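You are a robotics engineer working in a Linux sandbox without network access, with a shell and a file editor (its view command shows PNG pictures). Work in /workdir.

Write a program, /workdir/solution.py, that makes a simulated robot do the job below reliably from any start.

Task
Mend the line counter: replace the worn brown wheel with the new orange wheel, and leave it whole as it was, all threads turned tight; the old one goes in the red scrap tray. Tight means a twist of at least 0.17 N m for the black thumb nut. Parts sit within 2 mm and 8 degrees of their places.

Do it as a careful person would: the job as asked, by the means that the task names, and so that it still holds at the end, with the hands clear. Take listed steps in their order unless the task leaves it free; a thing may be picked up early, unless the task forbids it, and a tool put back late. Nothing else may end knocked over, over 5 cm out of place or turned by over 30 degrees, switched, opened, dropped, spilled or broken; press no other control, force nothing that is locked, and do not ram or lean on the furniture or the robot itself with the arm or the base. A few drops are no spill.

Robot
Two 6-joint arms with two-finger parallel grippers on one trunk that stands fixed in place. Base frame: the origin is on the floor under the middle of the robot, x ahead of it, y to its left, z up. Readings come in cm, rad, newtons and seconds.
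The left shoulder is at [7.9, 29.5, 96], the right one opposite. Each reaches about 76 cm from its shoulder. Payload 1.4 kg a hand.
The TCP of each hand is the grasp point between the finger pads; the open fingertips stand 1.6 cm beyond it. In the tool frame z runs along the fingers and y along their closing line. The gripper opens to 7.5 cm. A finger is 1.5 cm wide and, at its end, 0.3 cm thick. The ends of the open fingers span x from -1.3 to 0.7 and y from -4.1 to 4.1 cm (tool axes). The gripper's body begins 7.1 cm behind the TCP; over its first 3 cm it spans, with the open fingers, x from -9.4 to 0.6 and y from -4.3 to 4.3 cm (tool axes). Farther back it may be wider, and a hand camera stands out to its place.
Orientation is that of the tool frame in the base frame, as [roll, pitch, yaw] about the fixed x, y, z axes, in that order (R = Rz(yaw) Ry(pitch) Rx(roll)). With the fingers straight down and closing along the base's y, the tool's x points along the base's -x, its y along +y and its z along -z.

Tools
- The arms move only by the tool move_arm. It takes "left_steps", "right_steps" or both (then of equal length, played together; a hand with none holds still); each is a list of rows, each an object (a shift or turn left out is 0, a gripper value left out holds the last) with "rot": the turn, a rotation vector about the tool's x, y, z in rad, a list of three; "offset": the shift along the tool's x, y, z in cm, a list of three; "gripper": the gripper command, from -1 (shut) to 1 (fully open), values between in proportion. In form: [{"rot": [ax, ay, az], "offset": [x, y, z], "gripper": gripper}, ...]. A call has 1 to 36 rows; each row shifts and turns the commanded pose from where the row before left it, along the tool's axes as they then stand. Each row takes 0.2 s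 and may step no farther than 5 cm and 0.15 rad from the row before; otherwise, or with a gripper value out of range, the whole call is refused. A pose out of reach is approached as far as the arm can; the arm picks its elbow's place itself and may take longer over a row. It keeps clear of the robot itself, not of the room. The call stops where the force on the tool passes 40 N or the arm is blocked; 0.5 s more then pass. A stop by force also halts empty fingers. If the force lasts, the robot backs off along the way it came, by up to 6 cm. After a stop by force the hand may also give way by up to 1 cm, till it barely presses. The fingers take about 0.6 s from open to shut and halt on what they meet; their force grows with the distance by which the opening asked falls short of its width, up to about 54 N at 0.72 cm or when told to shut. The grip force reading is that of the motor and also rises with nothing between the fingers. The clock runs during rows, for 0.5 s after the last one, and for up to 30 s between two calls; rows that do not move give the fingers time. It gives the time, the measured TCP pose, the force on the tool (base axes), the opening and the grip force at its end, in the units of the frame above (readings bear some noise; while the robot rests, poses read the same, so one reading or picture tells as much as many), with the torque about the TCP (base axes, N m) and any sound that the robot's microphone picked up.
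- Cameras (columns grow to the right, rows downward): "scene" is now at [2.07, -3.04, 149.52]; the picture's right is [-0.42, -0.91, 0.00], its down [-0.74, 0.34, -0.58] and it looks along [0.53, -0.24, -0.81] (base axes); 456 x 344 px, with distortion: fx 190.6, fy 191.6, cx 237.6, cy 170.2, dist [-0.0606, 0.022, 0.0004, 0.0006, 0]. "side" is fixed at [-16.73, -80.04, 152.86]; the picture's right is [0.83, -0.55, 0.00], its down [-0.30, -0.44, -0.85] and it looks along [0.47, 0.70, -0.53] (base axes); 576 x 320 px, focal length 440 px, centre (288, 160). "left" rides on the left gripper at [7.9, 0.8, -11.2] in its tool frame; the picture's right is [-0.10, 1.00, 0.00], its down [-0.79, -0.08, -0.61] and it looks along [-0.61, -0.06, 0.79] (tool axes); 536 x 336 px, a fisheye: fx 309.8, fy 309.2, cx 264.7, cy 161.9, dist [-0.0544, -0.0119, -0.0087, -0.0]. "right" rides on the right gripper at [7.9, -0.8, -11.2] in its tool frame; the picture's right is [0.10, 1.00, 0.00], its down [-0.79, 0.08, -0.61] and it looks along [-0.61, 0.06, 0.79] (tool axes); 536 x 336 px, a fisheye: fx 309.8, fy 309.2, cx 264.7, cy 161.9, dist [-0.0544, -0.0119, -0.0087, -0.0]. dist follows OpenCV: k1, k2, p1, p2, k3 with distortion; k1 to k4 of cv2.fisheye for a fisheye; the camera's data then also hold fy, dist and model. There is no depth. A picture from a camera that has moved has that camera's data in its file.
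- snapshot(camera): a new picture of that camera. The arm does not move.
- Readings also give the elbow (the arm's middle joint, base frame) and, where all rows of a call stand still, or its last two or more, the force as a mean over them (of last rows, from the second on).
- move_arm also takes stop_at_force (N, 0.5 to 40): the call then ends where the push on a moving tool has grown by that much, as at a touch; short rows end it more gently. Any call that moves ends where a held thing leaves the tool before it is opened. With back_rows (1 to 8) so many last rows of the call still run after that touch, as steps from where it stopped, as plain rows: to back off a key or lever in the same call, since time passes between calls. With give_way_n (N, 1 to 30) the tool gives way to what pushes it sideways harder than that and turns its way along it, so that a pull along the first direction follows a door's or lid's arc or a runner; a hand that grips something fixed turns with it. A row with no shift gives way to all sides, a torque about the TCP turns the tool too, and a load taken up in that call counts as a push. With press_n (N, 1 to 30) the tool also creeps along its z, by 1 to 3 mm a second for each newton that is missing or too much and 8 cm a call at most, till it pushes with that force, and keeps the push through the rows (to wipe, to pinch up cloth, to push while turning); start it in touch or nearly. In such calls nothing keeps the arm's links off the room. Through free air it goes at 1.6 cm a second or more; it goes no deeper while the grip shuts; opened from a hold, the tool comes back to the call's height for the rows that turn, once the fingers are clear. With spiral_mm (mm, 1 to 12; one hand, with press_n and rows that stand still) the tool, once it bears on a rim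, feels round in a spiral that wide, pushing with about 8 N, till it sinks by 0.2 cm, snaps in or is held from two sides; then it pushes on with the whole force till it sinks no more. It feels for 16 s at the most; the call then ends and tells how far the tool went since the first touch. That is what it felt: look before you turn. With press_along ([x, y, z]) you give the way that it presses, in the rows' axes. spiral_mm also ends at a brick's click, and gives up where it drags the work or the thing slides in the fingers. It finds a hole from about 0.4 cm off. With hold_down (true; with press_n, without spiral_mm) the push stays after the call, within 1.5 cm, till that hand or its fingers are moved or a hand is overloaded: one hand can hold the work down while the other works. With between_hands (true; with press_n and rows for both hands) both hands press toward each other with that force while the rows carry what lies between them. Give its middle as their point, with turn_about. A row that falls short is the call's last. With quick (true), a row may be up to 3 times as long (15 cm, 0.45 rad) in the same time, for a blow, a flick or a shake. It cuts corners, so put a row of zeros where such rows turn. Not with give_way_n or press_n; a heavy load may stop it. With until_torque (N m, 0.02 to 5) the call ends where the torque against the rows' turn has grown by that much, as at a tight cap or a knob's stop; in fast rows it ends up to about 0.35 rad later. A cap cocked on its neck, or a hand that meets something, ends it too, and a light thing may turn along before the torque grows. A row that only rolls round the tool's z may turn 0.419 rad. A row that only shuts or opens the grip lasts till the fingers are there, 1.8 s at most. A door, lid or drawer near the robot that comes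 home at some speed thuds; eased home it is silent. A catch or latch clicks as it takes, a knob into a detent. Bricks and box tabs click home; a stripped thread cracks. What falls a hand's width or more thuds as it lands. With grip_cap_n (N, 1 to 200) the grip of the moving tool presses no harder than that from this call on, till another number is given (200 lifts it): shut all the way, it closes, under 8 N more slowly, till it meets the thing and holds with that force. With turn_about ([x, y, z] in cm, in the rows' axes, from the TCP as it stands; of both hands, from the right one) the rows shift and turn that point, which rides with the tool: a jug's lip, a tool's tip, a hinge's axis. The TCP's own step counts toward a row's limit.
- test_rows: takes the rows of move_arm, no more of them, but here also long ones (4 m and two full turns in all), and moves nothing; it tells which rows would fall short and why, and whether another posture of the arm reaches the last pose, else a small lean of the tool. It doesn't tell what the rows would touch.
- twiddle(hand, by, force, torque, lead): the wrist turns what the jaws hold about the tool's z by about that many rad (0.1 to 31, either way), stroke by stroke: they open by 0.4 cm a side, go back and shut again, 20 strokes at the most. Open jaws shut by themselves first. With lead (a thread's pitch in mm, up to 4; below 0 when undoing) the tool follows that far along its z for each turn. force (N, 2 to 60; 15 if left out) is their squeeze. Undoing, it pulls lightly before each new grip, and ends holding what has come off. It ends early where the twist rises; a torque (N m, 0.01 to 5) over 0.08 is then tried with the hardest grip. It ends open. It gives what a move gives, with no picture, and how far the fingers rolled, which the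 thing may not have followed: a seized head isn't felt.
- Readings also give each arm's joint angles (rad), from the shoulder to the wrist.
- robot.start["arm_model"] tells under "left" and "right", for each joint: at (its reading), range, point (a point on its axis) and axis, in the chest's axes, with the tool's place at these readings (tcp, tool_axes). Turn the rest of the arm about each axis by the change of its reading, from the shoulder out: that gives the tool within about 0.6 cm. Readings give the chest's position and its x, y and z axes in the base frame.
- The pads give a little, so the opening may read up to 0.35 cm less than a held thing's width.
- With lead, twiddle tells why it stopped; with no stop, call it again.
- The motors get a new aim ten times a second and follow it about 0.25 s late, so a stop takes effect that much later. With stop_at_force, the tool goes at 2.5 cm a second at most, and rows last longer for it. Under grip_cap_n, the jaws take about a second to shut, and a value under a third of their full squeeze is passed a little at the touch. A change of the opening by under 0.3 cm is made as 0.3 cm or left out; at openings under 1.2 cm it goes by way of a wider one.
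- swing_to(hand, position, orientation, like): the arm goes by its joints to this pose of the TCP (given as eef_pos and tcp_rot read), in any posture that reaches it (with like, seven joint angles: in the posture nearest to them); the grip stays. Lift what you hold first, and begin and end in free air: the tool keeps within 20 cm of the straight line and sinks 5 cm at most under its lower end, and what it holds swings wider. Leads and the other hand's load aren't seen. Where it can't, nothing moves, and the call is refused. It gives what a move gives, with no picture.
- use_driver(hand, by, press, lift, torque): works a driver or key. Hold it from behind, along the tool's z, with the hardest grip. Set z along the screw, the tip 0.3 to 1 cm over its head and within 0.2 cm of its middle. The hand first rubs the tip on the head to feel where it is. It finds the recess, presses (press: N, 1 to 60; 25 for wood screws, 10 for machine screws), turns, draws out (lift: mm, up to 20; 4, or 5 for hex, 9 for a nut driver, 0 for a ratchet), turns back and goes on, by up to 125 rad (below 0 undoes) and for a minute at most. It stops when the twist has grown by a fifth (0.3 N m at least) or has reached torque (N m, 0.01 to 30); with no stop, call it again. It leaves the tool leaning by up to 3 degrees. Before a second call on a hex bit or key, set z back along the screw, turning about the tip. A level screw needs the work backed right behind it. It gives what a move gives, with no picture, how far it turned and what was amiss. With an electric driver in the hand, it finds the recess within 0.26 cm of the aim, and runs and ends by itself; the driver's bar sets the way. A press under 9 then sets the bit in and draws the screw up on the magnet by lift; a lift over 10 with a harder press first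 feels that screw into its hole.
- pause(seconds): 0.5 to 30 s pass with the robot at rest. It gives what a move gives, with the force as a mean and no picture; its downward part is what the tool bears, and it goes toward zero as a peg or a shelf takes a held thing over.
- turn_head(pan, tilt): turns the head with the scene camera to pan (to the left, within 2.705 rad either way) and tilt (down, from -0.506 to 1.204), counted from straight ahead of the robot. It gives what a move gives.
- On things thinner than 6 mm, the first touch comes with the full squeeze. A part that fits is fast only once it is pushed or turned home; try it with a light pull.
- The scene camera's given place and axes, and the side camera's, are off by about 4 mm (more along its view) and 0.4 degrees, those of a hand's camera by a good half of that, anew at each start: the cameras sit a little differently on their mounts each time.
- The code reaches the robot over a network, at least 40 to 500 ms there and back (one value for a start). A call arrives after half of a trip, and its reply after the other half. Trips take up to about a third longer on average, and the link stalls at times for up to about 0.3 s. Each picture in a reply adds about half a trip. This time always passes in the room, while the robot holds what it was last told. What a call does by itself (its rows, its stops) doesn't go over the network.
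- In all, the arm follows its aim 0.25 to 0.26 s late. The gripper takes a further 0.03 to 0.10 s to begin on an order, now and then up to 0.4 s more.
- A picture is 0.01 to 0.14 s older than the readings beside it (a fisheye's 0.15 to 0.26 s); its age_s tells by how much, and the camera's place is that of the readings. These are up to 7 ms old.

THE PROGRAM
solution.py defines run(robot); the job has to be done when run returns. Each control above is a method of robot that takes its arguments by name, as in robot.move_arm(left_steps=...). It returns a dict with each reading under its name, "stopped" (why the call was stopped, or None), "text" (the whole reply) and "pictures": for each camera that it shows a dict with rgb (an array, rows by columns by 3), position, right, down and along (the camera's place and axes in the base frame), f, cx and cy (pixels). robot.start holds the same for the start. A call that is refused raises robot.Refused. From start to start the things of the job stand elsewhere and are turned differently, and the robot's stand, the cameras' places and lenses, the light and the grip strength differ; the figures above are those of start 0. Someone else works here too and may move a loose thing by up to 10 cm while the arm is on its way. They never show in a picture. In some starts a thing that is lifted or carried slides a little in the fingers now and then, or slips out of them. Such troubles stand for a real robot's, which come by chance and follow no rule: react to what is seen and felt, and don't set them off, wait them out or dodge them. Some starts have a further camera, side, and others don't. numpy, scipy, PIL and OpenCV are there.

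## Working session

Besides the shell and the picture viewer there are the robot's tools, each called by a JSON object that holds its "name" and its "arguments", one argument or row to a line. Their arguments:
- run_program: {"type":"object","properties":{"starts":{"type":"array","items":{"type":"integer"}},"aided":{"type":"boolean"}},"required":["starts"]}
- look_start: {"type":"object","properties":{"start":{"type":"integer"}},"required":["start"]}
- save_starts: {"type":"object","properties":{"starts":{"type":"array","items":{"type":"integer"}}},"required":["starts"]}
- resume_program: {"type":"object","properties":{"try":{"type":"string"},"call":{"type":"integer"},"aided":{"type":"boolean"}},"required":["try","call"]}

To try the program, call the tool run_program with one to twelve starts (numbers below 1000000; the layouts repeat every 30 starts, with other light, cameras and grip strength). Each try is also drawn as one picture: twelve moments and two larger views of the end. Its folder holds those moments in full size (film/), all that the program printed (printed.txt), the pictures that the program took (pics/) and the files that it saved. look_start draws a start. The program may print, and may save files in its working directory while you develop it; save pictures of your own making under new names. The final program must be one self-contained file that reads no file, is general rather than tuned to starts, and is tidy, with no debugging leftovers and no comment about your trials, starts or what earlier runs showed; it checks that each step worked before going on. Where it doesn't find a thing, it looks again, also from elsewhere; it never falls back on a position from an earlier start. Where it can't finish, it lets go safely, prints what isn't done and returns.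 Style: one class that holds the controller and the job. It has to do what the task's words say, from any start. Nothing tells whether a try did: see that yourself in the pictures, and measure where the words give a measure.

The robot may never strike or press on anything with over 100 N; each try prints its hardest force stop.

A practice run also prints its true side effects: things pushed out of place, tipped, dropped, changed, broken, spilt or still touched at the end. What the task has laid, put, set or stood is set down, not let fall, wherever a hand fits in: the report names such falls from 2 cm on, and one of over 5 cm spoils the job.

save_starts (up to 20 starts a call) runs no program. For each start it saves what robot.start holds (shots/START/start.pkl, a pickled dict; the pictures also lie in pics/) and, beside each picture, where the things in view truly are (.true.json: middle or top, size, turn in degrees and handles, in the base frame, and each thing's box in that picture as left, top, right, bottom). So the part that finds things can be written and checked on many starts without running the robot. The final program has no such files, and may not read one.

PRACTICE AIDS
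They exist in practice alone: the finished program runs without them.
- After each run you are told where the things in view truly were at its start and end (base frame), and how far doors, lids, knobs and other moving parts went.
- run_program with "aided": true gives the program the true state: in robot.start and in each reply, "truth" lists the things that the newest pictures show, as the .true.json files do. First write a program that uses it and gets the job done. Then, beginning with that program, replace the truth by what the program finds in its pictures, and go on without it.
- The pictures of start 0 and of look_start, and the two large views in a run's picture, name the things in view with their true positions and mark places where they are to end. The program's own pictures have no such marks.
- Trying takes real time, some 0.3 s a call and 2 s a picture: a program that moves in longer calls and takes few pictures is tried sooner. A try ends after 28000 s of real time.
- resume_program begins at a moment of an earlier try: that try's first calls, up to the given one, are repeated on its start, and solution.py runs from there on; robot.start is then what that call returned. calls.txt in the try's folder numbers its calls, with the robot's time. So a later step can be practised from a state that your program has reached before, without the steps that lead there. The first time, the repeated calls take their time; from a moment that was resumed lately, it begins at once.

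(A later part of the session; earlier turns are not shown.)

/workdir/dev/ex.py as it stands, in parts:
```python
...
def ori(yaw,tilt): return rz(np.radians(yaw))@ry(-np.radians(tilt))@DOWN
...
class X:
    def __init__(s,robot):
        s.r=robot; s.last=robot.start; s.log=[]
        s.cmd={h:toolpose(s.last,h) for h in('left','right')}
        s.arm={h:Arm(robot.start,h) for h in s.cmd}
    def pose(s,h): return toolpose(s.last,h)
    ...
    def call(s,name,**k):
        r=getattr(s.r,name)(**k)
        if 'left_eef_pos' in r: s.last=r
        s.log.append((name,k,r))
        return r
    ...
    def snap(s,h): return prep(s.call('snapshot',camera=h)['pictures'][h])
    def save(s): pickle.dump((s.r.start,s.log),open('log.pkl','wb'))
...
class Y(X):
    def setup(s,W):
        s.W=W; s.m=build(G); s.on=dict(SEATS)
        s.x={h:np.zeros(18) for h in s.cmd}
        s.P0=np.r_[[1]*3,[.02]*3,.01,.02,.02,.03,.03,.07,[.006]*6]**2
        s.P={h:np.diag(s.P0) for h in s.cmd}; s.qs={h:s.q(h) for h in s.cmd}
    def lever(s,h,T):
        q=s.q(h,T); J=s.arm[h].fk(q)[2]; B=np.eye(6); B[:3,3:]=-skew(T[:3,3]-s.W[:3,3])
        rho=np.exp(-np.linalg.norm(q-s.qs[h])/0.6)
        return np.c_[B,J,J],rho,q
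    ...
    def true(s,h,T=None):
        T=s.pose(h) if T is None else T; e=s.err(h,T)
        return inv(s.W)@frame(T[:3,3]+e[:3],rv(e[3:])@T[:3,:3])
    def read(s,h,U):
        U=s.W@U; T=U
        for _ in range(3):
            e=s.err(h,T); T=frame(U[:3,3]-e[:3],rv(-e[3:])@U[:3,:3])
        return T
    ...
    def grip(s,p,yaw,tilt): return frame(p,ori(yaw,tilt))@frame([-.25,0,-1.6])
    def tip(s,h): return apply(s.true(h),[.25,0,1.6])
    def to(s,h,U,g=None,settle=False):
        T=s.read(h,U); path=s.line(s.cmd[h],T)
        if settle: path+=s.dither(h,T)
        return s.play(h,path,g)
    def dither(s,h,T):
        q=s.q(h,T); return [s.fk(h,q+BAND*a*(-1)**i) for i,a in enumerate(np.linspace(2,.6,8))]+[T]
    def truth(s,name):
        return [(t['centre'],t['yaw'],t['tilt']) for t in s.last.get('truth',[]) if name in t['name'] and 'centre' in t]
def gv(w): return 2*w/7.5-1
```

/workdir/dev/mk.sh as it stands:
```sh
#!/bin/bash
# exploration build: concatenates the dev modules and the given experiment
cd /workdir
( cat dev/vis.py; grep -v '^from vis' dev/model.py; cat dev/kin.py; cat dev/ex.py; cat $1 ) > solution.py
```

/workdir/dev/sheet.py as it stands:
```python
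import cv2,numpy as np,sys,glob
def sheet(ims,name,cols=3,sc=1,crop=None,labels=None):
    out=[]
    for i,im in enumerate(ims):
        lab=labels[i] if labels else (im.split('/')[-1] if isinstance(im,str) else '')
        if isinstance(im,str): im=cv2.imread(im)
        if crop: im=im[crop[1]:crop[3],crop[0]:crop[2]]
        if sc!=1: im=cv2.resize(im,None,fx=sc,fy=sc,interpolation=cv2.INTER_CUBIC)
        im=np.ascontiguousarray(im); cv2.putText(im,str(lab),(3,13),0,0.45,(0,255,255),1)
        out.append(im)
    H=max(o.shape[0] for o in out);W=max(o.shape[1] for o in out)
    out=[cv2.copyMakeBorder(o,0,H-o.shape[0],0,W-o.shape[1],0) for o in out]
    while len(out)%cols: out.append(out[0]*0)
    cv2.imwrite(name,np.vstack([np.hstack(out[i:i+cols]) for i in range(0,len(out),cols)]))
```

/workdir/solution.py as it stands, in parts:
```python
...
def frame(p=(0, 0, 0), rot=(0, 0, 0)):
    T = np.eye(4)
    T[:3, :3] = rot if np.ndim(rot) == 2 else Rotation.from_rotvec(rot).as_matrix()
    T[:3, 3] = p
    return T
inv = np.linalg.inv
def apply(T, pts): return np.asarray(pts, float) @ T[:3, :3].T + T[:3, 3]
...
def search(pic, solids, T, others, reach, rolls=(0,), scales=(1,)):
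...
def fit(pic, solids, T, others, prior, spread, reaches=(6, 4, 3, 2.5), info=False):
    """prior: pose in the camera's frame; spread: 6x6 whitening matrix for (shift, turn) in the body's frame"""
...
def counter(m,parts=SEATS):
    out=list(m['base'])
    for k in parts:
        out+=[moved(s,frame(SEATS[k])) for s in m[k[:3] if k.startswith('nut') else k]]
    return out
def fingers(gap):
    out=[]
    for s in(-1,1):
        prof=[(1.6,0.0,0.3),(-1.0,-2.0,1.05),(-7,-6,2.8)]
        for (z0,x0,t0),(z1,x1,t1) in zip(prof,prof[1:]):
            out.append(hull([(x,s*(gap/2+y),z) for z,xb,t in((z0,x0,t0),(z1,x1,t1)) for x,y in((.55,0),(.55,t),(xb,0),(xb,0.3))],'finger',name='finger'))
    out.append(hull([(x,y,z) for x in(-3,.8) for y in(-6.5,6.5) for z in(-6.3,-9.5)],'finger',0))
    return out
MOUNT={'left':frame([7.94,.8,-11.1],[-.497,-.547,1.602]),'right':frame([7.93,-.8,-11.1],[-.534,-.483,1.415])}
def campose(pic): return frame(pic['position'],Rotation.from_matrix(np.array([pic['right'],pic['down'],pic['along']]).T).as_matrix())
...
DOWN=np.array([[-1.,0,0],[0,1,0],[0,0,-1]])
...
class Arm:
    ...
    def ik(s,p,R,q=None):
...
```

```bash
cd /workdir; cat >> dev/ex.py <<'E'
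class Z(Y):
    def margin(s,h,U):
        T=s.read(h,U); a=s.arm[h]
        return a.ik(T[:3,3],T[:3,:3],a.ik(T[:3,3],ori(0,20))[0])[1]
    def play(s,h,path,g=None,**k):
        r=X.play(s,h,path,g,**k)
        if r['stopped'] or any('reach' in k for k in r): s.cmd[h]=s.pose(h)
        return r
    def sync(s,h):
        T=s.pose(h)
        r=s.call('swing_to',hand=h,position=s.last[h+'_eef_pos'],orientation=s.last[h+'_tcp_rot'])
        s.cmd[h]=T; return r
    def mark(s,name):
        pickle.dump(dict(cmd=s.cmd,x=s.x,P=s.P,qs=s.qs,on=s.on,W=s.W,start={k:v for k,v in s.start.items() if k not in('pictures',)},extra=getattr(s,'extra',None)),open(f'mark_{name}.pkl','wb'))
        print('MARK',name,len(s.log),s.last['time'])
    def look(s,h,first=False,gate=.7):
        pic=s.snap(h); tool=campose(pic)@inv(MOUNT[h]); M=inv(MOUNT[h])
        C=counter(s.m,s.on); oth=[(f,M) for f in fingers(s.last[h+'_finger_gap'])]
        T0=M@inv(s.true(h,tool)); pic['guess']=T0; pic['on']=list(s.on)
        try:
            T=search(pic,C,T0,oth,*((48,(-.1,-.05,0,.05,.1),(.95,1,1.05)) if first else (14,)))
            T,good,o,H=fit(pic,C,T,oth,T,np.diag([1,1,1,30,30,30.]),(8,6,4,3,2.5))
        except ValueError: return pic
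        U=s.W@inv(T)@M; d=(inv(T)@M)[:3,3]-s.true(h,tool)[:3,3]
        print(' look',len(s.log),'good %.2f n %d'%(good,len(o['P'])),d*10)
        if good>gate and len(o['P'])>100:
            A,rho,q=s.lever(h,tool); F=np.r_[[1]*12,[rho]*6]
            x=s.x[h]*F; P=s.P[h]*np.outer(F,F)+np.diag(s.P0*(1-F**2))
            z=np.r_[U[:3,3]-tool[:3,3],Rot.from_matrix(U[:3,:3]@tool[:3,:3].T).as_rotvec()]
            K=P@A.T@np.linalg.inv(A@P@A.T+np.diag(np.r_[[.04]*3,[.005]*3]**2))
            s.x[h]=x+K@(z-A@x); s.P[h]=P-K@A@P; s.qs[h]=q
        return pic
    def tw(s,name):
        return [(apply(inv(s.W),c).round(2).tolist(),y,t) for c,y,t in s.truth(name)]
def restore(robot,blob):
    import base64
    d=pickle.loads(base64.b64decode(blob)); x=Z.__new__(Z)
    x.r=robot; x.last=robot.start; x.log=[]; x.start=d['start']; x.cmd=d['cmd']; x.arm={h:Arm(d['start'],h) for h in x.cmd}
    x.setup(d['W']); x.x,x.P,x.qs,x.on,x.extra=d['x'],d['P'],d['qs'],d['on'],d['extra']
    return x
E
sed -i 's/s.r=robot; s.last=robot.start; s.log=\[\]$/s.r=robot; s.last=s.start=robot.start; s.log=[]/' dev/ex.py
cat > /tmp/e.py <<'E'
def run(robot):
    x=Z(robot)
    try: go(x)
    finally: x.save()
def go(x):
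    c=x.truth('bridge')[0][0]; h,o=('left','right') if c[1]>0 else ('right','left'); sg=1 if h=='left' else -1
    x.setup(frame([c[0],c[1],74]))
    x.go(o,frame([25,-28*sg,98],DOWN))
    x.to(h,x.grip([-4,0,13],0,20)); x.look(h,True)
    a=x.pose(h); r=x.sync(h); print('sync',r['time'],(x.pose(h)-a)[:3,3]*10)
    x.play(h,x.dither(h,x.cmd[h])); print('after dither',(x.pose(h)-a)[:3,3]*10)
    def park(p,yaw,tilt,w,name):
        x.to(h,x.grip([p[0],p[1],p[2]+4],yaw,tilt)); x.to(h,x.grip([p[0],p[1],p[2]+1.5],yaw,tilt),settle=True); x.look(h)
        x.to(h,x.grip([p[0],p[1],p[2]-.5],yaw,tilt)); print('down',x.tip(h),x.tw(name))
        x.play(h,[x.cmd[h]]*2,gv(w)); x.look(h); x.to(h,x.grip([p[0],p[1],p[2]+4],yaw,tilt));x.look(h); print('parked',x.tw(name))
        x.to(h,x.grip([p[0],p[1],11],yaw,tilt))
    tl=20
    for nm,N,spot in(('nutL',np.array([0,5.8,7.0]),(-7.5,7)),('nutR',np.array([0,-5.8,7.0]),(-7.5,-7))):
        ok=[y for y in range(-100,101,10) if min(x.margin(h,x.grip(N+[0,0,z],y,tl)) for z in(0,3))>.15]
        y0,y1=min(ok),max(ok); print(nm,y0,y1)
        for y in (y1,y0):
            x.to(h,x.grip(N+[0,0,3],y,tl),gv(4.0)); x.look(h)
        x.to(h,x.grip(N,y0,tl),settle=True); print('tip err',(x.tip(h)-N)*10)
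        del x.on[nm]
        n=int((y1-y0)/22)+1
        for k in range(25):
            T=x.cmd[h]; z0=x.tip(h)[2]
            r=x.play(h,[T]*2+[x.read(h,x.grip(N+[0,0,.9*f**2],y0+(y1-y0)*f,tl)) for f in np.arange(1,n+1)/n],-1,quick=True)
            print(' turned',r[h+'_finger_gap'],(x.tip(h)-N)*10,'rise %.1f'%(10*(x.tip(h)[2]-z0)),r[h+'_moment'][2],x.tw('nut'),r['time'])
            if x.tip(h)[2]-z0>0.5 and k>2: break
            N[2]+=.1*(y1-y0)/360
            T=x.read(h,x.grip(N,y1,tl))
            r=x.play(h,[T,T]+[x.read(h,x.grip(N,y,tl)) for y in np.linspace(y1,y0,n+1)[1:]],gv(4.0),quick=True)
        x.to(h,x.grip([0,N[1],10],y1,tl)); x.to(h,x.grip([0,N[1],10],0,tl));x.look(h); print(x.tw('nut'))
        x.to(h,x.grip([spot[0],spot[1],10],0,tl))
        park([*spot,.4],0,tl,4.0,'nut')
    x.mark('nutsoff')
    for name,z,z0,w,p in(('bridge',7.0,5.6,6,(-13,0)),('gear',4.55,4.4,5,(-7.5,2.4)),('spacer',3.55,3.4,3.6,(-7.5,-2.4)),('old',2.1,1.8,7.2,(-13,12*sg))):
        x.to(h,x.grip([-3,0,12],0,tl),gv(w));x.look(h)
        x.to(h,x.grip([0,0,z+3],0,tl));x.look(h)
        x.to(h,x.grip([0,0,z],0,tl),settle=True);print(name,x.tip(h));x.look(h)
        r=x.play(h,[x.cmd[h]]*2,-1);print(r[h+'_finger_gap'],x.tip(h));x.look(h)
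        del x.on[name]
        tn={'old':'brown'}.get(name,name)
        for zz in (z+1,z+2.5,z-z0+8.5):
            r=x.to(h,x.grip([0,0,zz],0,tl));print(x.tip(h),x.tw(tn),r[h+'_contact_force'])
        x.look(h); x.mark(name)
        x.to(h,x.grip([p[0],p[1],z-z0+8.5],0,tl))
        park([p[0],p[1],z-z0],0,tl,w,tn)
    for p,y,t in(([0,0,8],0,20),([-3,0,9],0,35),([0,5.8,9],0,25),([0,-5.8,9],0,25),([0,0,10],-60,20),([0,0,10],60,15),([0,0,4],0,20),([-3,0,16],0,20),([-10,0,14],0,10)):
        if x.margin(h,x.grip(p,y,t))>.1: x.to(h,x.grip(p,y,t),1);x.look(h)
    x.mark('bare')
E
dev/mk.sh /tmp/e.py; python3 -c "import ast;ast.parse(open('solution.py').read())"
```

```text
(no output)
```

{"name": "run_program", "arguments": {
  "starts": [2,9],
  "aided": true
}}

```text
start 2: the program ran to its end; ended at 338 s after 199 calls; force stops 1, the hardest at 40 N; side effects: none; picture: runs/009_start2/film.png
truly, at the start (base frame, cm): new orange wheel middle [55.8, 5.1, 74.8], turned 122.0 degrees; brass counter gear middle [46.5, 9.5, 78.9], turned -90.0 degrees; dial bridge middle [46.5, 9.5, 81.0], turned -90.0 degrees; black thumb nut middle [46.5, 15.3, 81.3], turned -90.0 degrees; black thumb nut middle [46.5, 3.7, 81.3], turned -90.0 degrees; worn brown wheel middle [46.5, 9.5, 76.6], turned -90.0 degrees; scrap tray top [47.1, -10.5, 74.4], turned 65.0 degrees; red scrap tray middle [47.1, -10.5, 75.5], turned 65.0 degrees
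truly, at the end (base frame, cm): new orange wheel middle [55.8, 5.1, 74.8], turned 122.0 degrees; white spacer middle [39.4, 7.1, 74.5], turned -91.0 degrees; brass counter gear middle [36.6, 8.9, 74.5], turned -88.0 degrees; dial bridge middle [33.6, 9.8, 75.4], turned -91.0 degrees; black thumb nut middle [39.6, 16.6, 74.7], turned 13.0 degrees; black thumb nut middle [39.5, 2.5, 74.7], turned -72.0 degrees; worn brown wheel middle [34.0, 21.3, 74.8], turned -89.0 degrees; scrap tray top [47.1, -10.5, 74.4], turned 65.0 degrees; red scrap tray middle [47.1, -10.5, 75.5], turned 65.0 degrees; leaflet middle [72.6, 10.1, 87.3], turned -91.0 degrees; green t-shirt middle [54.9, -48.5, 74.2], its own corners (two of the hem, then the upper outer ends) [[28.9, -66.8, 74.2], [28.9, -30.3, 74.3], [67.6, -21.1, 74.3], [67.6, -76.0, 74.3]], the middle of its top edge [77.3, -48.5, 74.2], 100% lying open
)] [-3.7, 1.5, -2.9]
 look 127 good 0.75 n 548 [-0.25  0.07 -2.02]
MARK gear 127 257.9
STOP stopped in row 1 (left hand): the held thing left the tool; the commanded pose is now the measured one []
 look 131 good 0.81 n 267 [1.27 1.48 1.21]
down [-7.2   2.3   0.28] [([-9.0, -0.3, 0.5], -91.0, 0)]
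 look 134 good 0.80 n 261 [-0.82 -1.46  1.41]
 look 136 good 0.79 n 275 [-0.07 -0.05 -1.02]
parked [([-9.8, -0.7, 0.5], -93.0, 0)]
 look 139 good 0.85 n 429 [-0.08 -0.96 -2.09]
 look 141 good 0.82 n 554 [ 0.29 -1.01  1.16]
spacer [ 0.06 -0.15  3.7 ]
 look 143 good 0.78 n 679 [ 2.09 -0.21 -0.52]
1.67 [ 0.24 -0.04  3.66]
 look 145 good 0.79 n 657 [0.32 0.49 0.1 ]
[ 0.2  -0.04  3.82] [([0.0, 0.0, 4.1], -91.0, 0)] [-2.3, 1.7, -2.0]
[ 0.19 -0.07  5.24] [([0.0, 0.0, 5.4], -91.0, 1)] [1.6, -1.1, -2.1]
[-0.39  0.2   7.62] [([-0.6, 0.3, 7.7], -90.0, 1)] [-0.7, 0.7, -2.4]
 look 149 good 0.81 n 505 [ 0.34  0.69 -0.95]
MARK spacer 149 280.4
 look 153 good 0.73 n 256 [0.7  2.69 0.7 ]
down [-7.01 -2.52  0.32] [([-7.1, -2.4, 0.5], -90.0, 1)]
 look 156 good 0.82 n 237 [0.02 1.83 2.19]
 look 158 good 0.82 n 269 [ 1.33  1.3  -1.8 ]
parked [([-7.1, -2.4, 0.5], -91.0, 0)]
 look 161 good 0.83 n 406 [-1.69 -2.4  -1.37]
 look 163 good 0.81 n 595 [ 2.42 -1.51  0.14]
old [-0.04 -0.05  1.99]
 look 165 good 0.78 n 597 [ 0.48 -0.34  0.27]
5.1 [-0.02 -0.04  2.  ]
 look 167 good 0.77 n 610 [0.27 0.19 0.04]
[-0.05 -0.02  2.08] [([0.0, 0.0, 2.6], -90.0, 0)] [1.1, 0.2, -2.9]
[-0.09 -0.06  3.59] [([0.0, 0.0, 4.1], -90.0, 0)] [-2.0, 0.5, -2.7]
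[-0.51  0.24  7.62] [([-0.4, 0.2, 8.1], -90.0, 2)] [-0.2, -0.1, -2.1]
 look 171 good 0.63 n 353 [ 1.36 -0.61 -1.14]
MARK old 171 303.9
 look 175 good 0.83 n 128 [-0.21  1.8   2.71]
STOP stopped in row 1 (left hand): the force on the tool passed its limit at 40 N (the readings are from after the stop); the commanded pose is now the measured one []
down [-12.78  11.93   0.6 ] [([-12.5, 11.9, 0.9], -90.0, 1)]
 look 178 good 0.78 n 139 [ 0.62 -2.16 -4.43]
 look 180 good 0.73 n 178 [-0.09  0.31 -0.26]
parked [([-12.5, 11.8, 0.8], -89.0, 0)]
 look 183 good 0.79 n 316 [ 0.01  0.68 -0.52]
 look 185 good 0.74 n 316 [ 2.61  0.25 -0.58]
 look 187 good 0.77 n 315 [-1.45 -2.74 -0.92]
 look 189 good 0.73 n 273 [ 0.76  1.59 -0.19]
 look 191 good 0.84 n 243 [-1.26 -3.08 -1.57]
 look 193 good 0.81 n 268 [ 2.18  1.32 -0.99]
 look 195 good 0.79 n 444 [ 2.39  0.26 -0.44]
 look 197 good 0.80 n 234 [ 0.25  0.32 -1.26]
 look 199 good 0.82 n 271 [3.23 0.99 0.01]
MARK bare 199 337.7

start 9: the program ran to its end; ended at 346 s after 199 calls; force stops 0; side effects: none; picture: runs/009_start9/film.png
truly, at the start (base frame, cm): new orange wheel middle [44.9, 4.4, 74.8], turned 79.0 degrees; dial bridge middle [46.5, -10.5, 81.0], turned -90.0 degrees; black thumb nut middle [46.5, -4.7, 81.3], turned -90.0 degrees; black thumb nut middle [46.5, -16.3, 81.3], turned -90.0 degrees; worn brown wheel middle [46.5, -10.5, 76.6], turned -90.0 degrees; scrap tray top [41.0, -31.0, 74.4], turned -72.0 degrees; red scrap tray middle [41.0, -31.0, 75.5], turned -72.0 degrees; leaflet middle [67.9, -17.3, 87.3], turned -97.0 degrees
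truly, at the end (base frame, cm): new orange wheel middle [44.9, 4.4, 74.8], turned 79.0 degrees; white spacer middle [39.3, -12.8, 74.5], turned -90.0 degrees; brass counter gear middle [39.2, -7.9, 74.5], turned -90.0 degrees; dial bridge middle [33.9, -10.4, 75.4], turned -90.0 degrees; black thumb nut middle [39.1, -3.2, 74.7], turned -134.0 degrees; black thumb nut middle [39.5, -17.3, 74.7], turned -12.0 degrees; worn brown wheel middle [33.6, -22.2, 74.8], turned -90.0 degrees; scrap tray top [41.0, -31.0, 74.4], turned -72.0 degrees; red scrap tray middle [41.0, -31.0, 75.5], turned -72.0 degrees; leaflet middle [67.9, -17.3, 87.3], turned -97.0 degrees
62]
2.88 [ 0.15 -0.13  4.55]
 look 123 good 0.82 n 590 [ 0.51 -0.51  0.14]
[ 0.11 -0.1   4.63] [([0.0, 0.0, 4.9], -90.0, 0)] [2.5, 1.1, -3.0]
[ 0.07 -0.19  6.24] [([-0.1, -0.1, 6.5], -90.0, 0)] [-2.1, -1.3, -1.0]
[-0.5  -0.39  7.29] [([-0.6, -0.3, 7.5], -90.0, 2)] [0.3, 0.1, -2.8]
 look 127 good 0.77 n 547 [-0.14 -0.44 -0.7 ]
MARK gear 127 264.5
 look 131 good 0.71 n 245 [ 0.19 -2.09  1.12]
down [-7.26  2.57  0.35] [([-7.3, 2.6, 0.6], -90.0, 1)]
 look 134 good 0.77 n 261 [-0.01 -0.34  0.37]
 look 136 good 0.76 n 305 [ 0.94 -0.34 -0.63]
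parked [([-7.3, 2.6, 0.5], -90.0, 0)]
 look 139 good 0.89 n 428 [-2.01  1.87 -1.25]
 look 141 good 0.79 n 563 [0.61 0.98 0.38]
spacer [-0.01  0.13  3.69]
 look 143 good 0.76 n 672 [ 1.37 -0.8  -0.75]
1.66 [ 0.12 -0.08  3.66]
 look 145 good 0.79 n 651 [ 0.23 -0.25 -0.32]
[ 0.05 -0.04  3.7 ] [([0.0, 0.0, 3.9], -90.0, 0)] [-1.4, -0.4, -2.1]
[ 0.07 -0.09  5.29] [([0.0, 0.0, 5.5], -90.0, 0)] [0.7, 0.0, -1.5]
[-0.19 -0.29  7.68] [([-0.3, -0.2, 7.9], -90.0, 1)] [-1.7, -1.7, -2.0]
 look 149 good 0.83 n 502 [-1.09  0.63 -0.52]
MARK spacer 149 287.9
 look 153 good 0.75 n 238 [ 0.8  -0.58  1.35]
down [-7.19 -2.34  0.35] [([-7.2, -2.3, 0.5], -90.0, 1)]
 look 156 good 0.80 n 230 [-0.41  1.04  0.98]
 look 158 good 0.84 n 256 [-0.05  0.69 -1.36]
parked [([-7.2, -2.3, 0.5], -90.0, 0)]
 look 161 good 0.87 n 411 [-1.57  0.74 -0.86]
 look 163 good 0.80 n 595 [ 1.11  0.86 -0.37]
old [-0.17  0.    1.95]
 look 165 good 0.81 n 586 [ 0.38  0.   -0.2 ]
5.09 [-0.18 -0.06  1.93]
 look 167 good 0.78 n 592 [ 0.46 -0.54 -0.11]
[-0.21 -0.1   2.05] [([0.0, 0.0, 2.7], -90.0, 0)] [1.1, -0.4, -2.3]
[-0.2  -0.1   3.63] [([0.0, 0.0, 4.2], -90.0, 0)] [0.1, 0.5, -2.8]
[-0.39 -0.12  7.65] [([-0.2, -0.1, 8.2], -90.0, 1)] [2.1, -0.5, -2.5]
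 look 171 good 0.59 n 351 [ 0.85 -0.04 -1.01]
MARK old 171 311.2
 look 175 good 0.81 n 135 [ 2.36 -0.59  1.47]
down [-12.91 -11.91   0.39] [([-12.9, -11.8, 1.0], -90.0, 1)]
 look 178 good 0.74 n 133 [-1.89  3.43 -4.16]
 look 180 good 0.71 n 186 [ 0.43 -0.36  0.49]
parked [([-12.9, -11.7, 0.8], -90.0, 0)]
 look 183 good 0.76 n 311 [-0.91 -1.51 -0.25]
 look 185 good 0.74 n 327 [ 1.12 -1.49 -1.44]
 look 187 good 0.73 n 271 [-1.09 -1.32 -0.55]
 look 189 good 0.76 n 329 [ 0.86  1.33 -1.39]
 look 191 good 0.83 n 254 [ 0.23  2.26 -0.55]
 look 193 good 0.85 n 232 [ 1.13  3.05 -0.41]
 look 195 good 0.74 n 408 [ 1.22 -1.86 -0.19]
 look 197 good 0.84 n 236 [-1.95 -0.69 -0.86]
 look 199 good 0.81 n 271 [ 4.16 -0.07  1.17]
MARK bare 199 345.8
```

```bash
cd /workdir
grep -v look runs/009_start2/printed.txt | head -75 | cut -c1-170; python3 - <<'E'
import pickle
st,log=pickle.load(open('runs/009_start2/log.pkl','rb'))
for i in range(121,131):
    n,k,r=log[i]
    if n!='snapshot': print(i+1,r['time'],r['left_finger_gap'],r['left_gripper_force'],r['left_eef_pos'],[ (k,v) for k,v in r.items() if 'sound' in k or 'heard' in k])
print(log[127][2]['text'])
E
```

```text
sync 6.5 [0.2 0.3 0.3]
after dither [-1.6  0.3 -2. ]
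nutL -100 80
tip err [-0.67 -1.01 -0.33]
 turned 2.35 [-4.   -3.04  0.37] rise 0.7 -0.09 [([0.0, 5.8, 7.3], 91.0, 0), ([0.0, -5.8, 7.3], -90.0, 0)] 25.9
 turned 2.35 [-3.62 -2.66  4.28] rise 2.2 -0.01 [([0.0, 5.8, 7.4], -88.0, 0), ([0.0, -5.8, 7.3], -90.0, 0)] 32.3
 turned 2.35 [-3.63 -2.59  3.48] rise 0.8 -0.07 [([0.0, 5.8, 7.4], 93.0, 0), ([0.0, -5.8, 7.3], -90.0, 0)] 38.5
 turned 2.35 [-3.67 -1.99  3.27] rise 1.1 -0.09 [([0.0, 5.8, 7.5], -87.0, 0), ([0.0, -5.8, 7.3], -90.0, 0)] 44.6
 turned 2.35 [-3.75 -3.74  3.8 ] rise 1.2 -0.08 [([0.0, 5.8, 7.5], 93.0, 0), ([0.0, -5.8, 7.3], -90.0, 0)] 50.8
 turned 2.35 [-3.71 -2.8   3.18] rise 1.8 -0.09 [([0.0, 5.8, 7.6], -87.0, 0), ([0.0, -5.8, 7.3], -90.0, 0)] 57.2
 turned 2.35 [-3.93 -3.47  2.1 ] rise 1.1 -0.05 [([0.0, 5.8, 7.6], 93.0, 0), ([0.0, -5.8, 7.3], -90.0, 0)] 63.5
 turned 2.35 [-3.93 -3.6   1.7 ] rise 0.4 -0.07 [([0.0, 5.8, 7.7], -87.0, 0), ([0.0, -5.8, 7.3], -90.0, 0)] 70.0
 turned 2.35 [-3.83 -3.42  3.78] rise 1.0 -0.06 [([0.0, 5.8, 7.7], 93.0, 0), ([0.0, -5.8, 7.3], -90.0, 0)] 76.2
 turned 2.35 [-4.18 -3.42  3.29] rise 1.1 -0.04 [([0.0, 5.8, 7.8], -86.0, 0), ([0.0, -5.8, 7.3], -90.0, 0)] 82.3
 turned 2.35 [-4.3  -3.93  2.68] rise 1.1 -0.03 [([0.0, 5.8, 7.8], 94.0, 0), ([0.0, -5.8, 7.3], -90.0, 0)] 88.9
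 turned 2.35 [-3.93 -2.65  2.48] rise 0.7 -0.03 [([0.0, 5.8, 7.9], -86.0, 0), ([0.0, -5.8, 7.3], -90.0, 0)] 95.1
 turned 2.35 [-2.21  0.99 11.32] rise 9.6 -0.04 [([0.2, 6.2, 8.9], 94.0, 1), ([0.0, -5.8, 7.3], -90.0, 0)] 101.2
[([0.1, 5.5, 9.6], 14.0, 2), ([0.0, -5.8, 7.3], -90.0, 0)]
down [-6.99  7.    0.64] [([-6.9, 7.1, 0.7], 13.0, 0), ([0.0, -5.8, 7.3], -90.0, 0)]
parked [([-6.9, 7.1, 0.7], 13.0, 0), ([0.0, -5.8, 7.3], -90.0, 0)]
nutR -100 60
tip err [-0.54 -0.11 -0.1 ]
 turned 2.35 [-3.71 -2.44  1.19] rise 1.3 -0.09 [([-6.9, 7.1, 0.7], 13.0, 0), ([0.0, -5.8, 7.3], 70.0, 0)] 132.8
 turned 2.35 [-3.29 -2.26  4.45] rise 0.7 -0.07 [([-6.9, 7.1, 0.7], 13.0, 0), ([0.0, -5.8, 7.4], -131.0, 0)] 138.5
 turned 2.35 [-3.37 -1.51  4.  ] rise 1.0 -0.06 [([-6.9, 7.1, 0.7], 13.0, 0), ([0.0, -5.8, 7.4], 29.0, 0)] 144.3
 turned 2.35 [-3.02 -1.46  4.86] rise 1.6 -0.07 [([-6.9, 7.1, 0.7], 13.0, 0), ([0.0, -5.8, 7.5], -172.0, 0)] 150.1
 turned 2.32 [-3.48 -1.74  5.  ] rise 2.1 -0.07 [([-6.9, 7.1, 0.7], 13.0, 0), ([0.0, -5.8, 7.5], -12.0, 0)] 155.8
 turned 2.38 [-3.34 -1.97  4.9 ] rise 1.4 -0.06 [([-6.9, 7.1, 0.7], 13.0, 0), ([0.0, -5.8, 7.6], 147.0, 0)] 161.5
 turned 2.35 [-3.27 -2.44  4.04] rise 1.3 -0.05 [([-6.9, 7.1, 0.7], 13.0, 0), ([0.0, -5.8, 7.6], -52.0, 0)] 167.4
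 turned 2.38 [-2.78 -1.08  4.27] rise 1.3 -0.07 [([-6.9, 7.1, 0.7], 13.0, 0), ([0.0, -5.8, 7.7], 109.0, 0)] 173.4
 turned 2.35 [-3.14 -1.91  4.06] rise 1.6 -0.08 [([-6.9, 7.1, 0.7], 13.0, 0), ([0.0, -5.8, 7.7], -91.0, 0)] 179.3
 turned 2.35 [-3.16 -1.56  4.29] rise 1.6 -0.01 [([-6.9, 7.1, 0.7], 13.0, 0), ([0.0, -5.8, 7.7], 70.0, 0)] 185.2
 turned 2.35 [-3.27 -1.66  4.64] rise 1.9 -0.06 [([-6.9, 7.1, 0.7], 13.0, 0), ([0.0, -5.8, 7.8], -131.0, 0)] 190.9
 turned 2.35 [-3.31 -1.51  4.28] rise 0.8 -0.02 [([-6.9, 7.1, 0.7], 13.0, 0), ([0.0, -5.8, 7.8], 29.0, 0)] 196.6
 turned 2.35 [-3.45 -2.06  3.97] rise 0.7 -0.07 [([-6.9, 7.1, 0.7], 13.0, 0), ([0.0, -5.8, 7.9], -172.0, 0)] 202.3
 turned 2.35 [-0.72 -0.24 11.94] rise 9.4 -0.05 [([-6.9, 7.1, 0.7], 13.0, 0), ([0.2, -5.6, 8.8], -12.0, 1)] 208.0
[([-6.9, 7.1, 0.7], 13.0, 0), ([-0.1, -5.9, 9.2], -72.0, 2)]
down [-7.05 -7.11  0.71] [([-6.9, 7.1, 0.7], 13.0, 0), ([-7.0, -7.0, 0.7], -72.0, 1)]
parked [([-6.9, 7.1, 0.7], 13.0, 0), ([-7.0, -7.0, 0.7], -72.0, 0)]
MARK nutsoff 93 223.5
bridge [-0.25  0.02  6.91]
3.94 [-0.07  0.02  6.97]
[-0.16 -0.    6.98] [([0.0, 0.0, 7.0], -90.0, 0)] [0.1, 0.0, -2.0]
[-0.19  0.02  8.07] [([0.0, 0.0, 8.0], -90.0, 1)] [-0.5, -0.1, -3.7]
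[-0.19  0.01  8.56] [([0.0, 0.0, 8.5], -90.0, 1)] [0.6, -0.6, -3.3]
MARK bridge 105 234.9
down [-12.9    0.13   1.57] [([-12.6, 0.3, 1.4], -90.0, 0)]
parked [([-12.6, 0.3, 1.4], -90.0, 0)]
gear [-0.04 -0.13  4.68]
2.89 [ 0.22 -0.01  4.71]
[ 0.16 -0.05  4.74] [([0.0, 0.0, 4.9], -90.0, 0)] [3.6, -2.3, -1.9]
[ 0.16 -0.02  6.11] [([0.0, 0.0, 6.3], -90.0, 0)] [0.4, 0.1, -2.9]
[-0.54  0.44  7.5 ] [([-0.7, 0.4, 7.6], -90.0, 2)] [-3.7, 1.5, -2.9]
MARK gear 127 257.9
STOP stopped in row 1 (left hand): the held thing left the tool; the commanded pose is now the measured one []
down [-7.2   2.3   0.28] [([-9.0, -0.3, 0.5], -91.0, 0)]
parked [([-9.8, -0.7, 0.5], -93.0, 0)]
spacer [ 0.06 -0.15  3.7 ]
1.67 [ 0.24 -0.04  3.66]
[ 0.2  -0.04  3.82] [([0.0, 0.0, 4.1], -91.0, 0)] [-2.3, 1.7, -2.0]
[ 0.19 -0.07  5.24] [([0.0, 0.0, 5.4], -91.0, 1)] [1.6, -1.1, -2.1]
[-0.39  0.2   7.62] [([-0.6, 0.3, 7.7], -90.0, 1)] [-0.7, 0.7, -2.4]
MARK spacer 149 280.4
down [-7.01 -2.52  0.32] [([-7.1, -2.4, 0.5], -90.0, 1)]
parked [([-7.1, -2.4, 0.5], -91.0, 0)]
old [-0.04 -0.05  1.99]
5.1 [-0.02 -0.04  2.  ]
[-0.05 -0.02  2.08] [([0.0, 0.0, 2.6], -90.0, 0)] [1.1, 0.2, -2.9]
[-0.09 -0.06  3.59] [([0.0, 0.0, 4.1], -90.0, 0)] [-2.0, 0.5, -2.7]
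[-0.51  0.24  7.62] [([-0.4, 0.2, 8.1], -90.0, 2)] [-0.2, -0.1, -2.1]
MARK old 171 303.9
STOP stopped in row 1 (left hand): the force on the tool passed its limit at 40 N (the readings are from after the stop); the commanded pose is now the measured one []
down [-12.78  11.93   0.6 ] [([-12.5, 11.9, 0.9], -90.0, 1)]
parked [([-12.5, 11.8, 0.8], -89.0, 0)]
MARK bare 199 337.7
122 254.8 2.89 52.0 [46.25, 9.49, 80.15] []
124 256.1 2.89 52.1 [46.18, 9.44, 80.19] []
125 257.0 2.89 51.4 [46.18, 9.48, 81.53] []
126 257.9 2.89 51.9 [45.56, 9.93, 82.92] []
128 259.8 3.0 0.0 [38.62, 12.27, 83.59] []
129 260.4 0.0 40.2 [38.65, 12.25, 83.32] []
130 263.5 0.0 39.9 [38.57, 12.13, 76.97] []
time: 259.8
left_eef_pos: [38.62, 12.27, 83.59]
left_tcp_rot: [3.115, 0.328, 3.098]
left_contact_force: [4.6, -2.1, -1.3]
left_moment: [0.01, 0.07, -0.03]
left_finger_gap: 3.0
left_gripper_force: 0.0
left_joint angles: [0.524, 0.4, 0.0, 1.929, 0.532, 1.744, 0.459]
left_elbow: [16.59, 23.91, 120.31]
right_eef_pos: [25.01, -27.86, 97.87]
right_tcp_rot: [3.141, -0.004, -3.142]
right_contact_force: [1.9, 1.4, 1.8]
right_moment: [-0.02, 0.04, -0.03]
right_finger_gap: 7.51
right_gripper_force: 0.1
right_joint angles: [0.091, -0.136, 0.0, 1.958, 1.325, 1.569, 0.089]
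right_elbow: [4.4, -30.09, 122.2]
left joints allow a turn about the tool's z of: [2.618, -1.571]
chest position: [-0.03, 0.01, 96.01]
chest axes: [[1.0, 0.0, 0.0], [0.0, 1.0, 0.0], [0.0, 0.0, 1.0]]
head pan, tilt: [-0.143, 0.97]
```

```bash
cd /workdir; python3 -c "
import sys; sys.path.insert(0,'dev')
from sheet import *
p='runs/009_start2/pics/'
sheet([p+'%03d_left.png'%x for x in [101,105,123,127,131,145,149,167,171,183,185,199]],'/tmp/s.png',3)
"
```

```text
[ WARN:0@0.025] global loadsave.cpp:275 findDecoder imread_('runs/009_start2/pics/101_left.png'): can't open/read file: check file path/integrity
Traceback (most recent call last):
  File "<string>", line 5, in <module>
    sheet([p+'%03d_left.png'%x for x in [101,105,123,127,131,145,149,167,171,183,185,199]],'/tmp/s.png',3)
    ~~~~~^^^^^^^^^^^^^^^^^^^^^^^^^^^^^^^^^^^^^^^^^^^^^^^^^^^^^^^^^^^^^^^^^^^^^^^^^^^^^^^^^^^^^^^^^^^^^^^^^
  File "/workdir/dev/sheet.py", line 9, in sheet
    im=np.ascontiguousarray(im); cv2.putText(im,str(lab),(3,13),0,0.45,(0,255,255),1)
                                 ~~~~~~~~~~~^^^^^^^^^^^^^^^^^^^^^^^^^^^^^^^^^^^^^^^^^
cv2.error: OpenCV(4.12.0) :-1: error: (-5:Bad argument) in function 'putText'
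> Overload resolution failed:
>  - img data type = object is not supported
>  - Expected Ptr<cv::UMat> for argument 'img'
```

View /tmp/s.png

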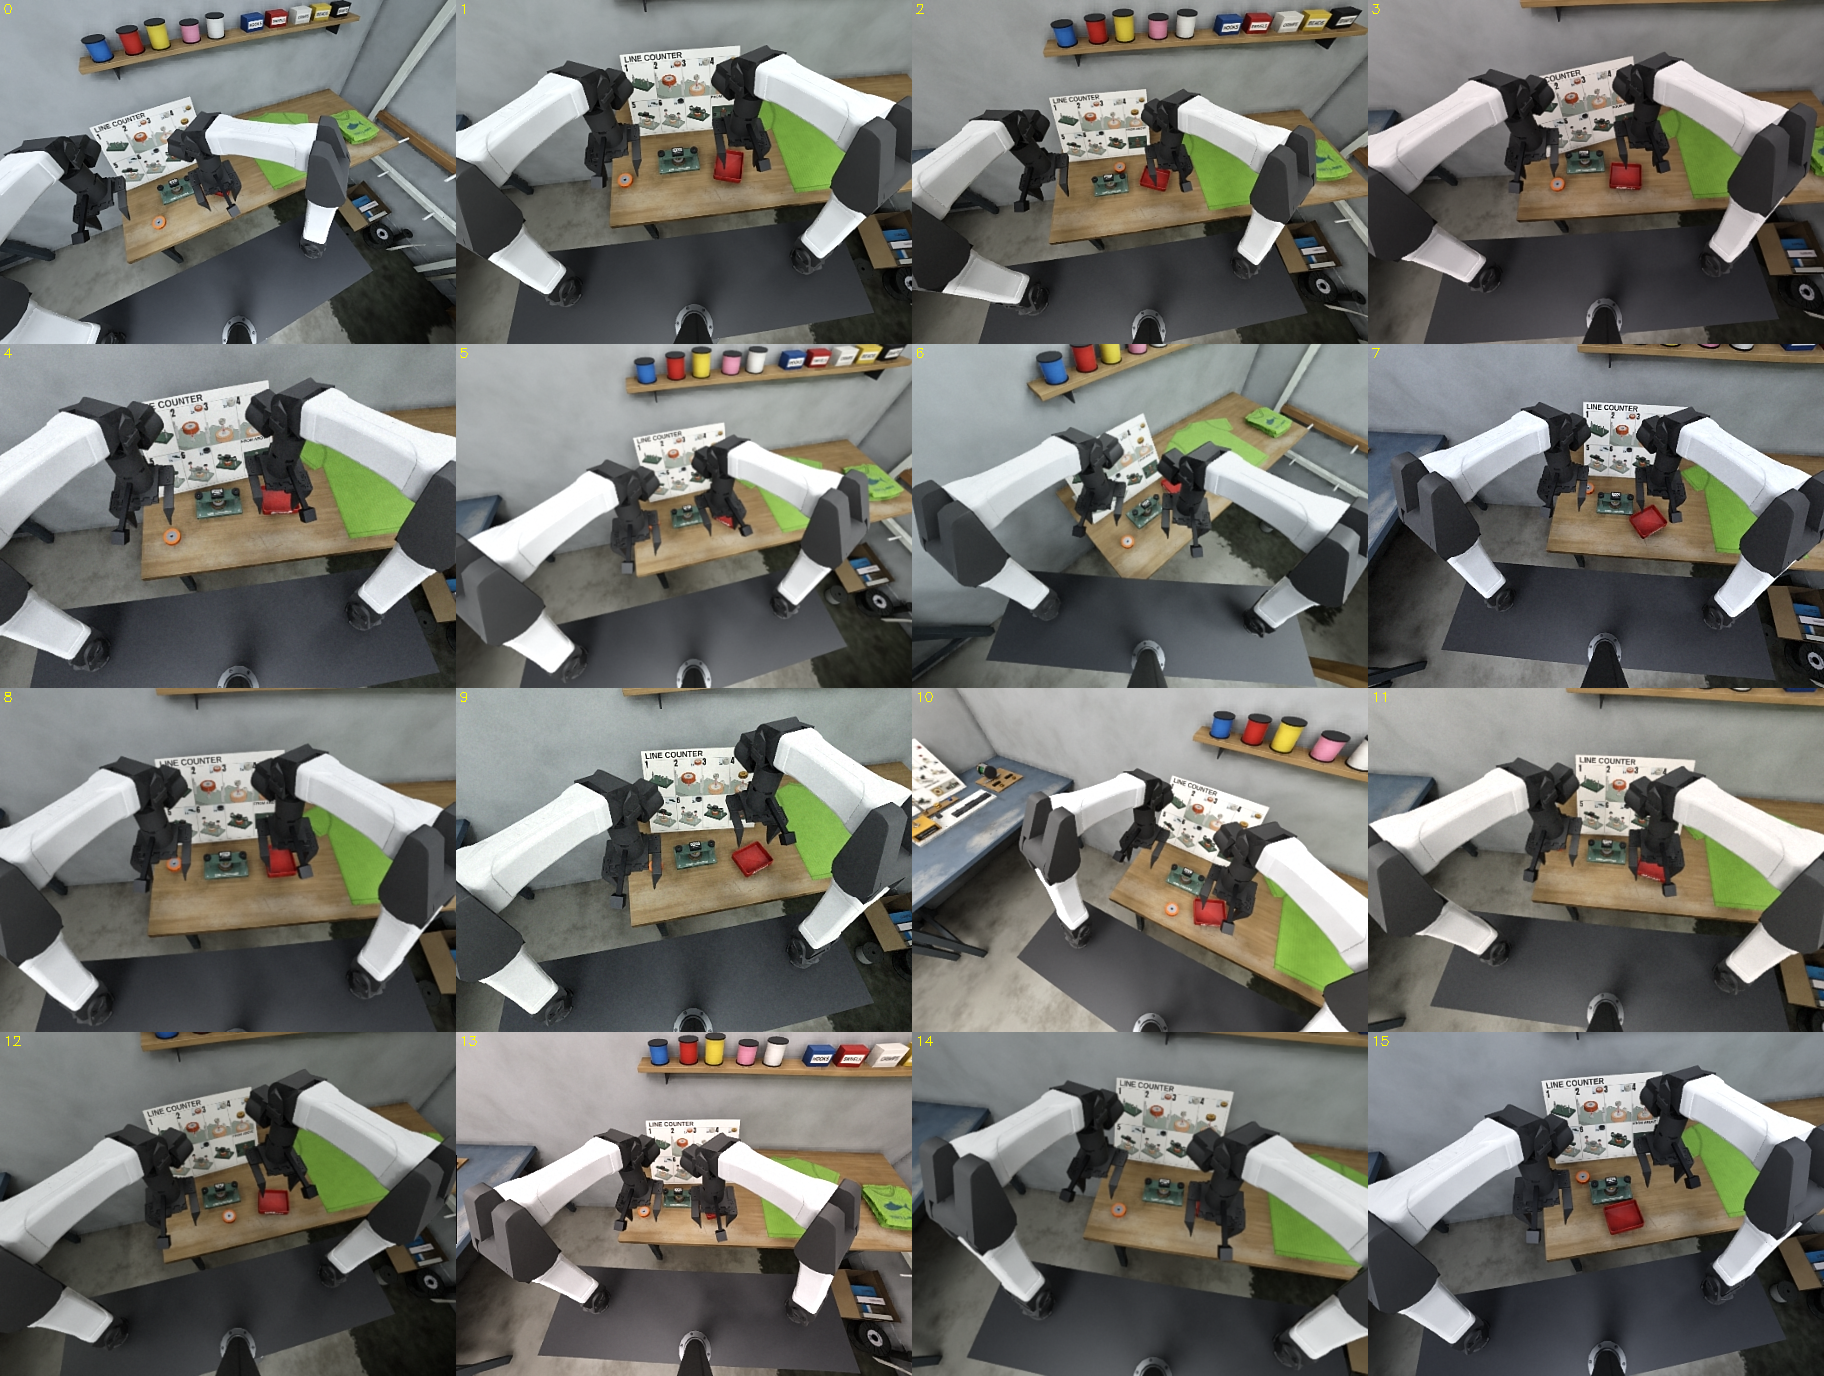

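```bash
cd /workdir; ls runs/009_start2/pics/*.png | sed 's/.*\///;s/_left.png//' | tr '\n' ' '; rm /tmp/s.png; python3 -c "
import sys; sys.path.insert(0,'dev')
from sheet import *
p='runs/009_start2/pics/'
sheet([p+'%03d_left.png'%x for x in [105,123,131,145,167,171,183,185,199]],'/tmp/s.png',3)
"
```

```text
000 000_right.png 000_scene.png 000_side.png 003 009 012 054 059 063 065 069 071 111 115 119 121 124 126 128 131 135 139 142 145 148 150 152 154 159 163 166 168 171 174 176 178 182 186 190 192 195 197 199 201 206 210 213 215 218 221 223 225 227 229 231 233 236 [ WARN:0@0.037] global loadsave.cpp:275 findDecoder imread_('runs/009_start2/pics/105_left.png'): can't open/read file: check file path/integrity
Traceback (most recent call last):
  File "<string>", line 5, in <module>
    sheet([p+'%03d_left.png'%x for x in [105,123,131,145,167,171,183,185,199]],'/tmp/s.png',3)
    ~~~~~^^^^^^^^^^^^^^^^^^^^^^^^^^^^^^^^^^^^^^^^^^^^^^^^^^^^^^^^^^^^^^^^^^^^^^^^^^^^^^^^^^^^^
  File "/workdir/dev/sheet.py", line 9, in sheet
    im=np.ascontiguousarray(im); cv2.putText(im,str(lab),(3,13),0,0.45,(0,255,255),1)
                                 ~~~~~~~~~~~^^^^^^^^^^^^^^^^^^^^^^^^^^^^^^^^^^^^^^^^^
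cv2.error: OpenCV(4.12.0) :-1: error: (-5:Bad argument) in function 'putText'
> Overload resolution failed:
>  - img data type = object is not supported
>  - Expected Ptr<cv::UMat> for argument 'img'
```

View /tmp/s.png

```text
The path /tmp/s.png does not exist. Please provide a valid path.
```

```bash
cd /workdir; cat > dev/show.py <<'E'
"""show.py RUNDIR call,call,... [cols] [scale] [crop] : sheet of logged pictures by call number"""
import sys,pickle; sys.path.insert(0,'/workdir/dev')
from sheet import *
log=pickle.load(open(f'/workdir/runs/{sys.argv[1]}/log.pkl','rb'))[1]
ids=[int(i) for i in sys.argv[2].split(',')]
ims=[list(log[i-1][2]['pictures'].values())[0]['rgb'][:,:,::-1].copy() for i in ids]
a=sys.argv[3:]
sheet(ims,'/tmp/s.png',int(a[0]) if a else 3,float(a[1]) if len(a)>1 else 1,[int(v) for v in a[2].split(',')] if len(a)>2 else None,labels=ids)
E
python3 dev/show.py 009_start2 105,123,131,145,167,171,183,185,199
```

```text
(no output)
```

View /tmp/s.png

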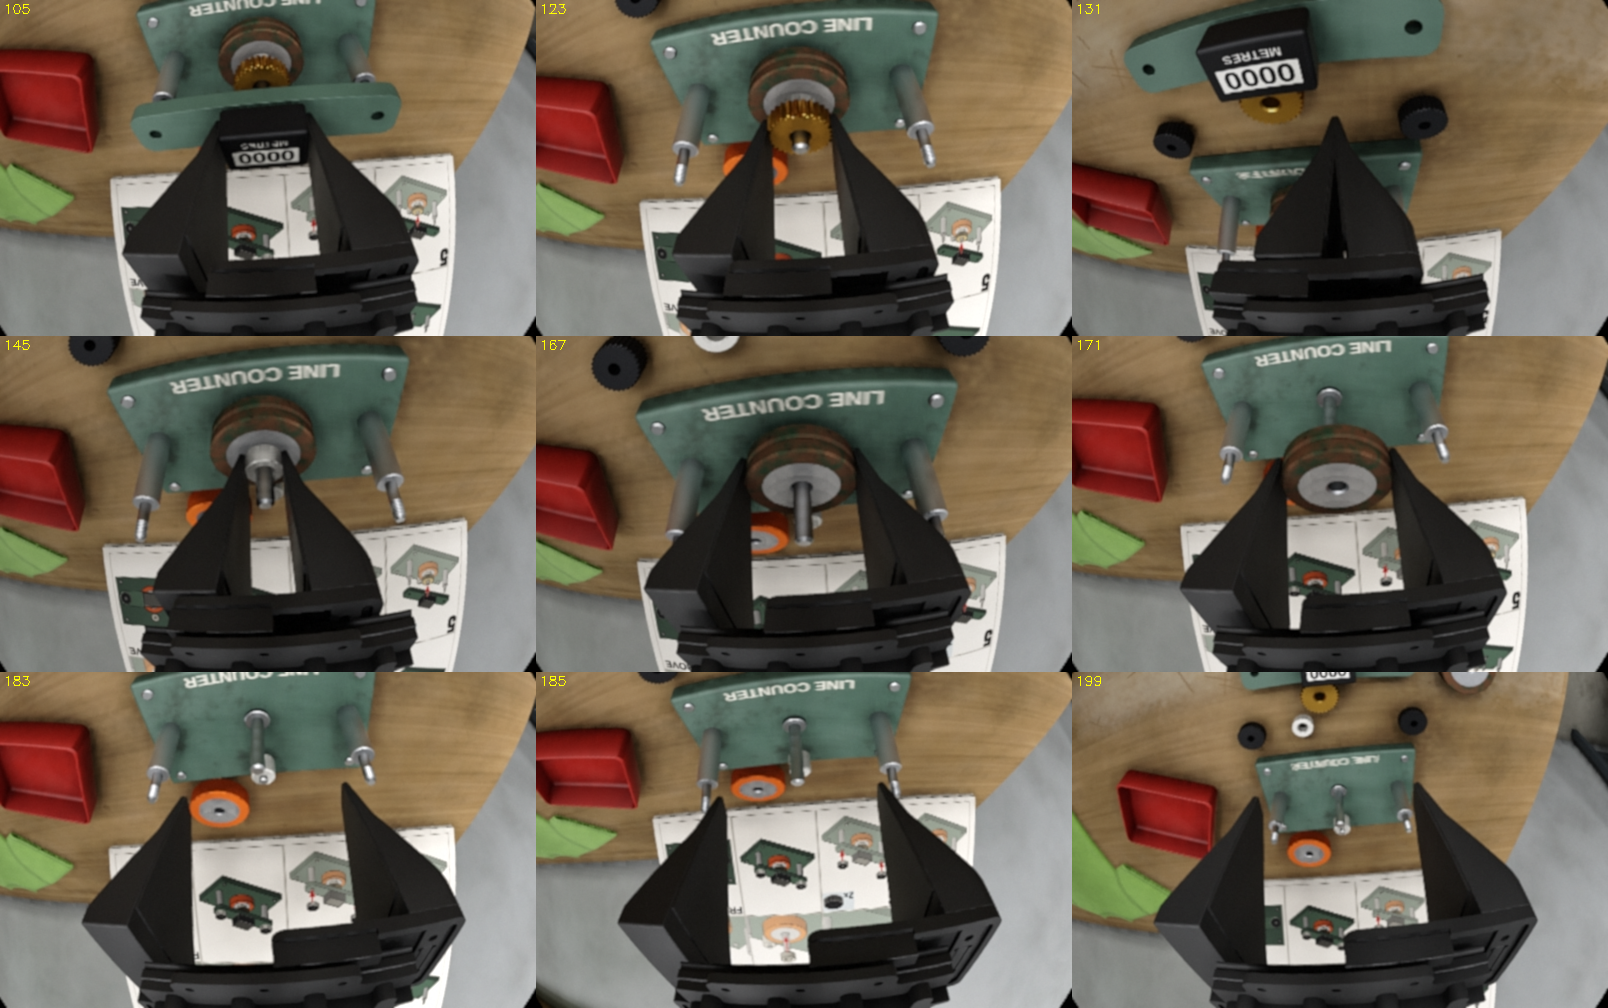

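```bash
cd /workdir; python3 - <<'E'
import sys,pickle; sys.path.insert(0,'dev')
from sheet import *
log=pickle.load(open(f'runs/009_start2/log.pkl','rb'))[1]
def g(i,x,y,w=190,h=150): return (255*(list(log[i-1][2]['pictures'].values())[0]['rgb'][y:y+h,x:x+w,::-1]/255)**.75).astype(np.uint8)
sheet([g(195,120,50),g(195,290,50),g(191,170,0),g(193,170,0),g(136,130,0),g(158,150,0)],'/tmp/s.png',3,3.2)
E
```

```text
(no output)
```

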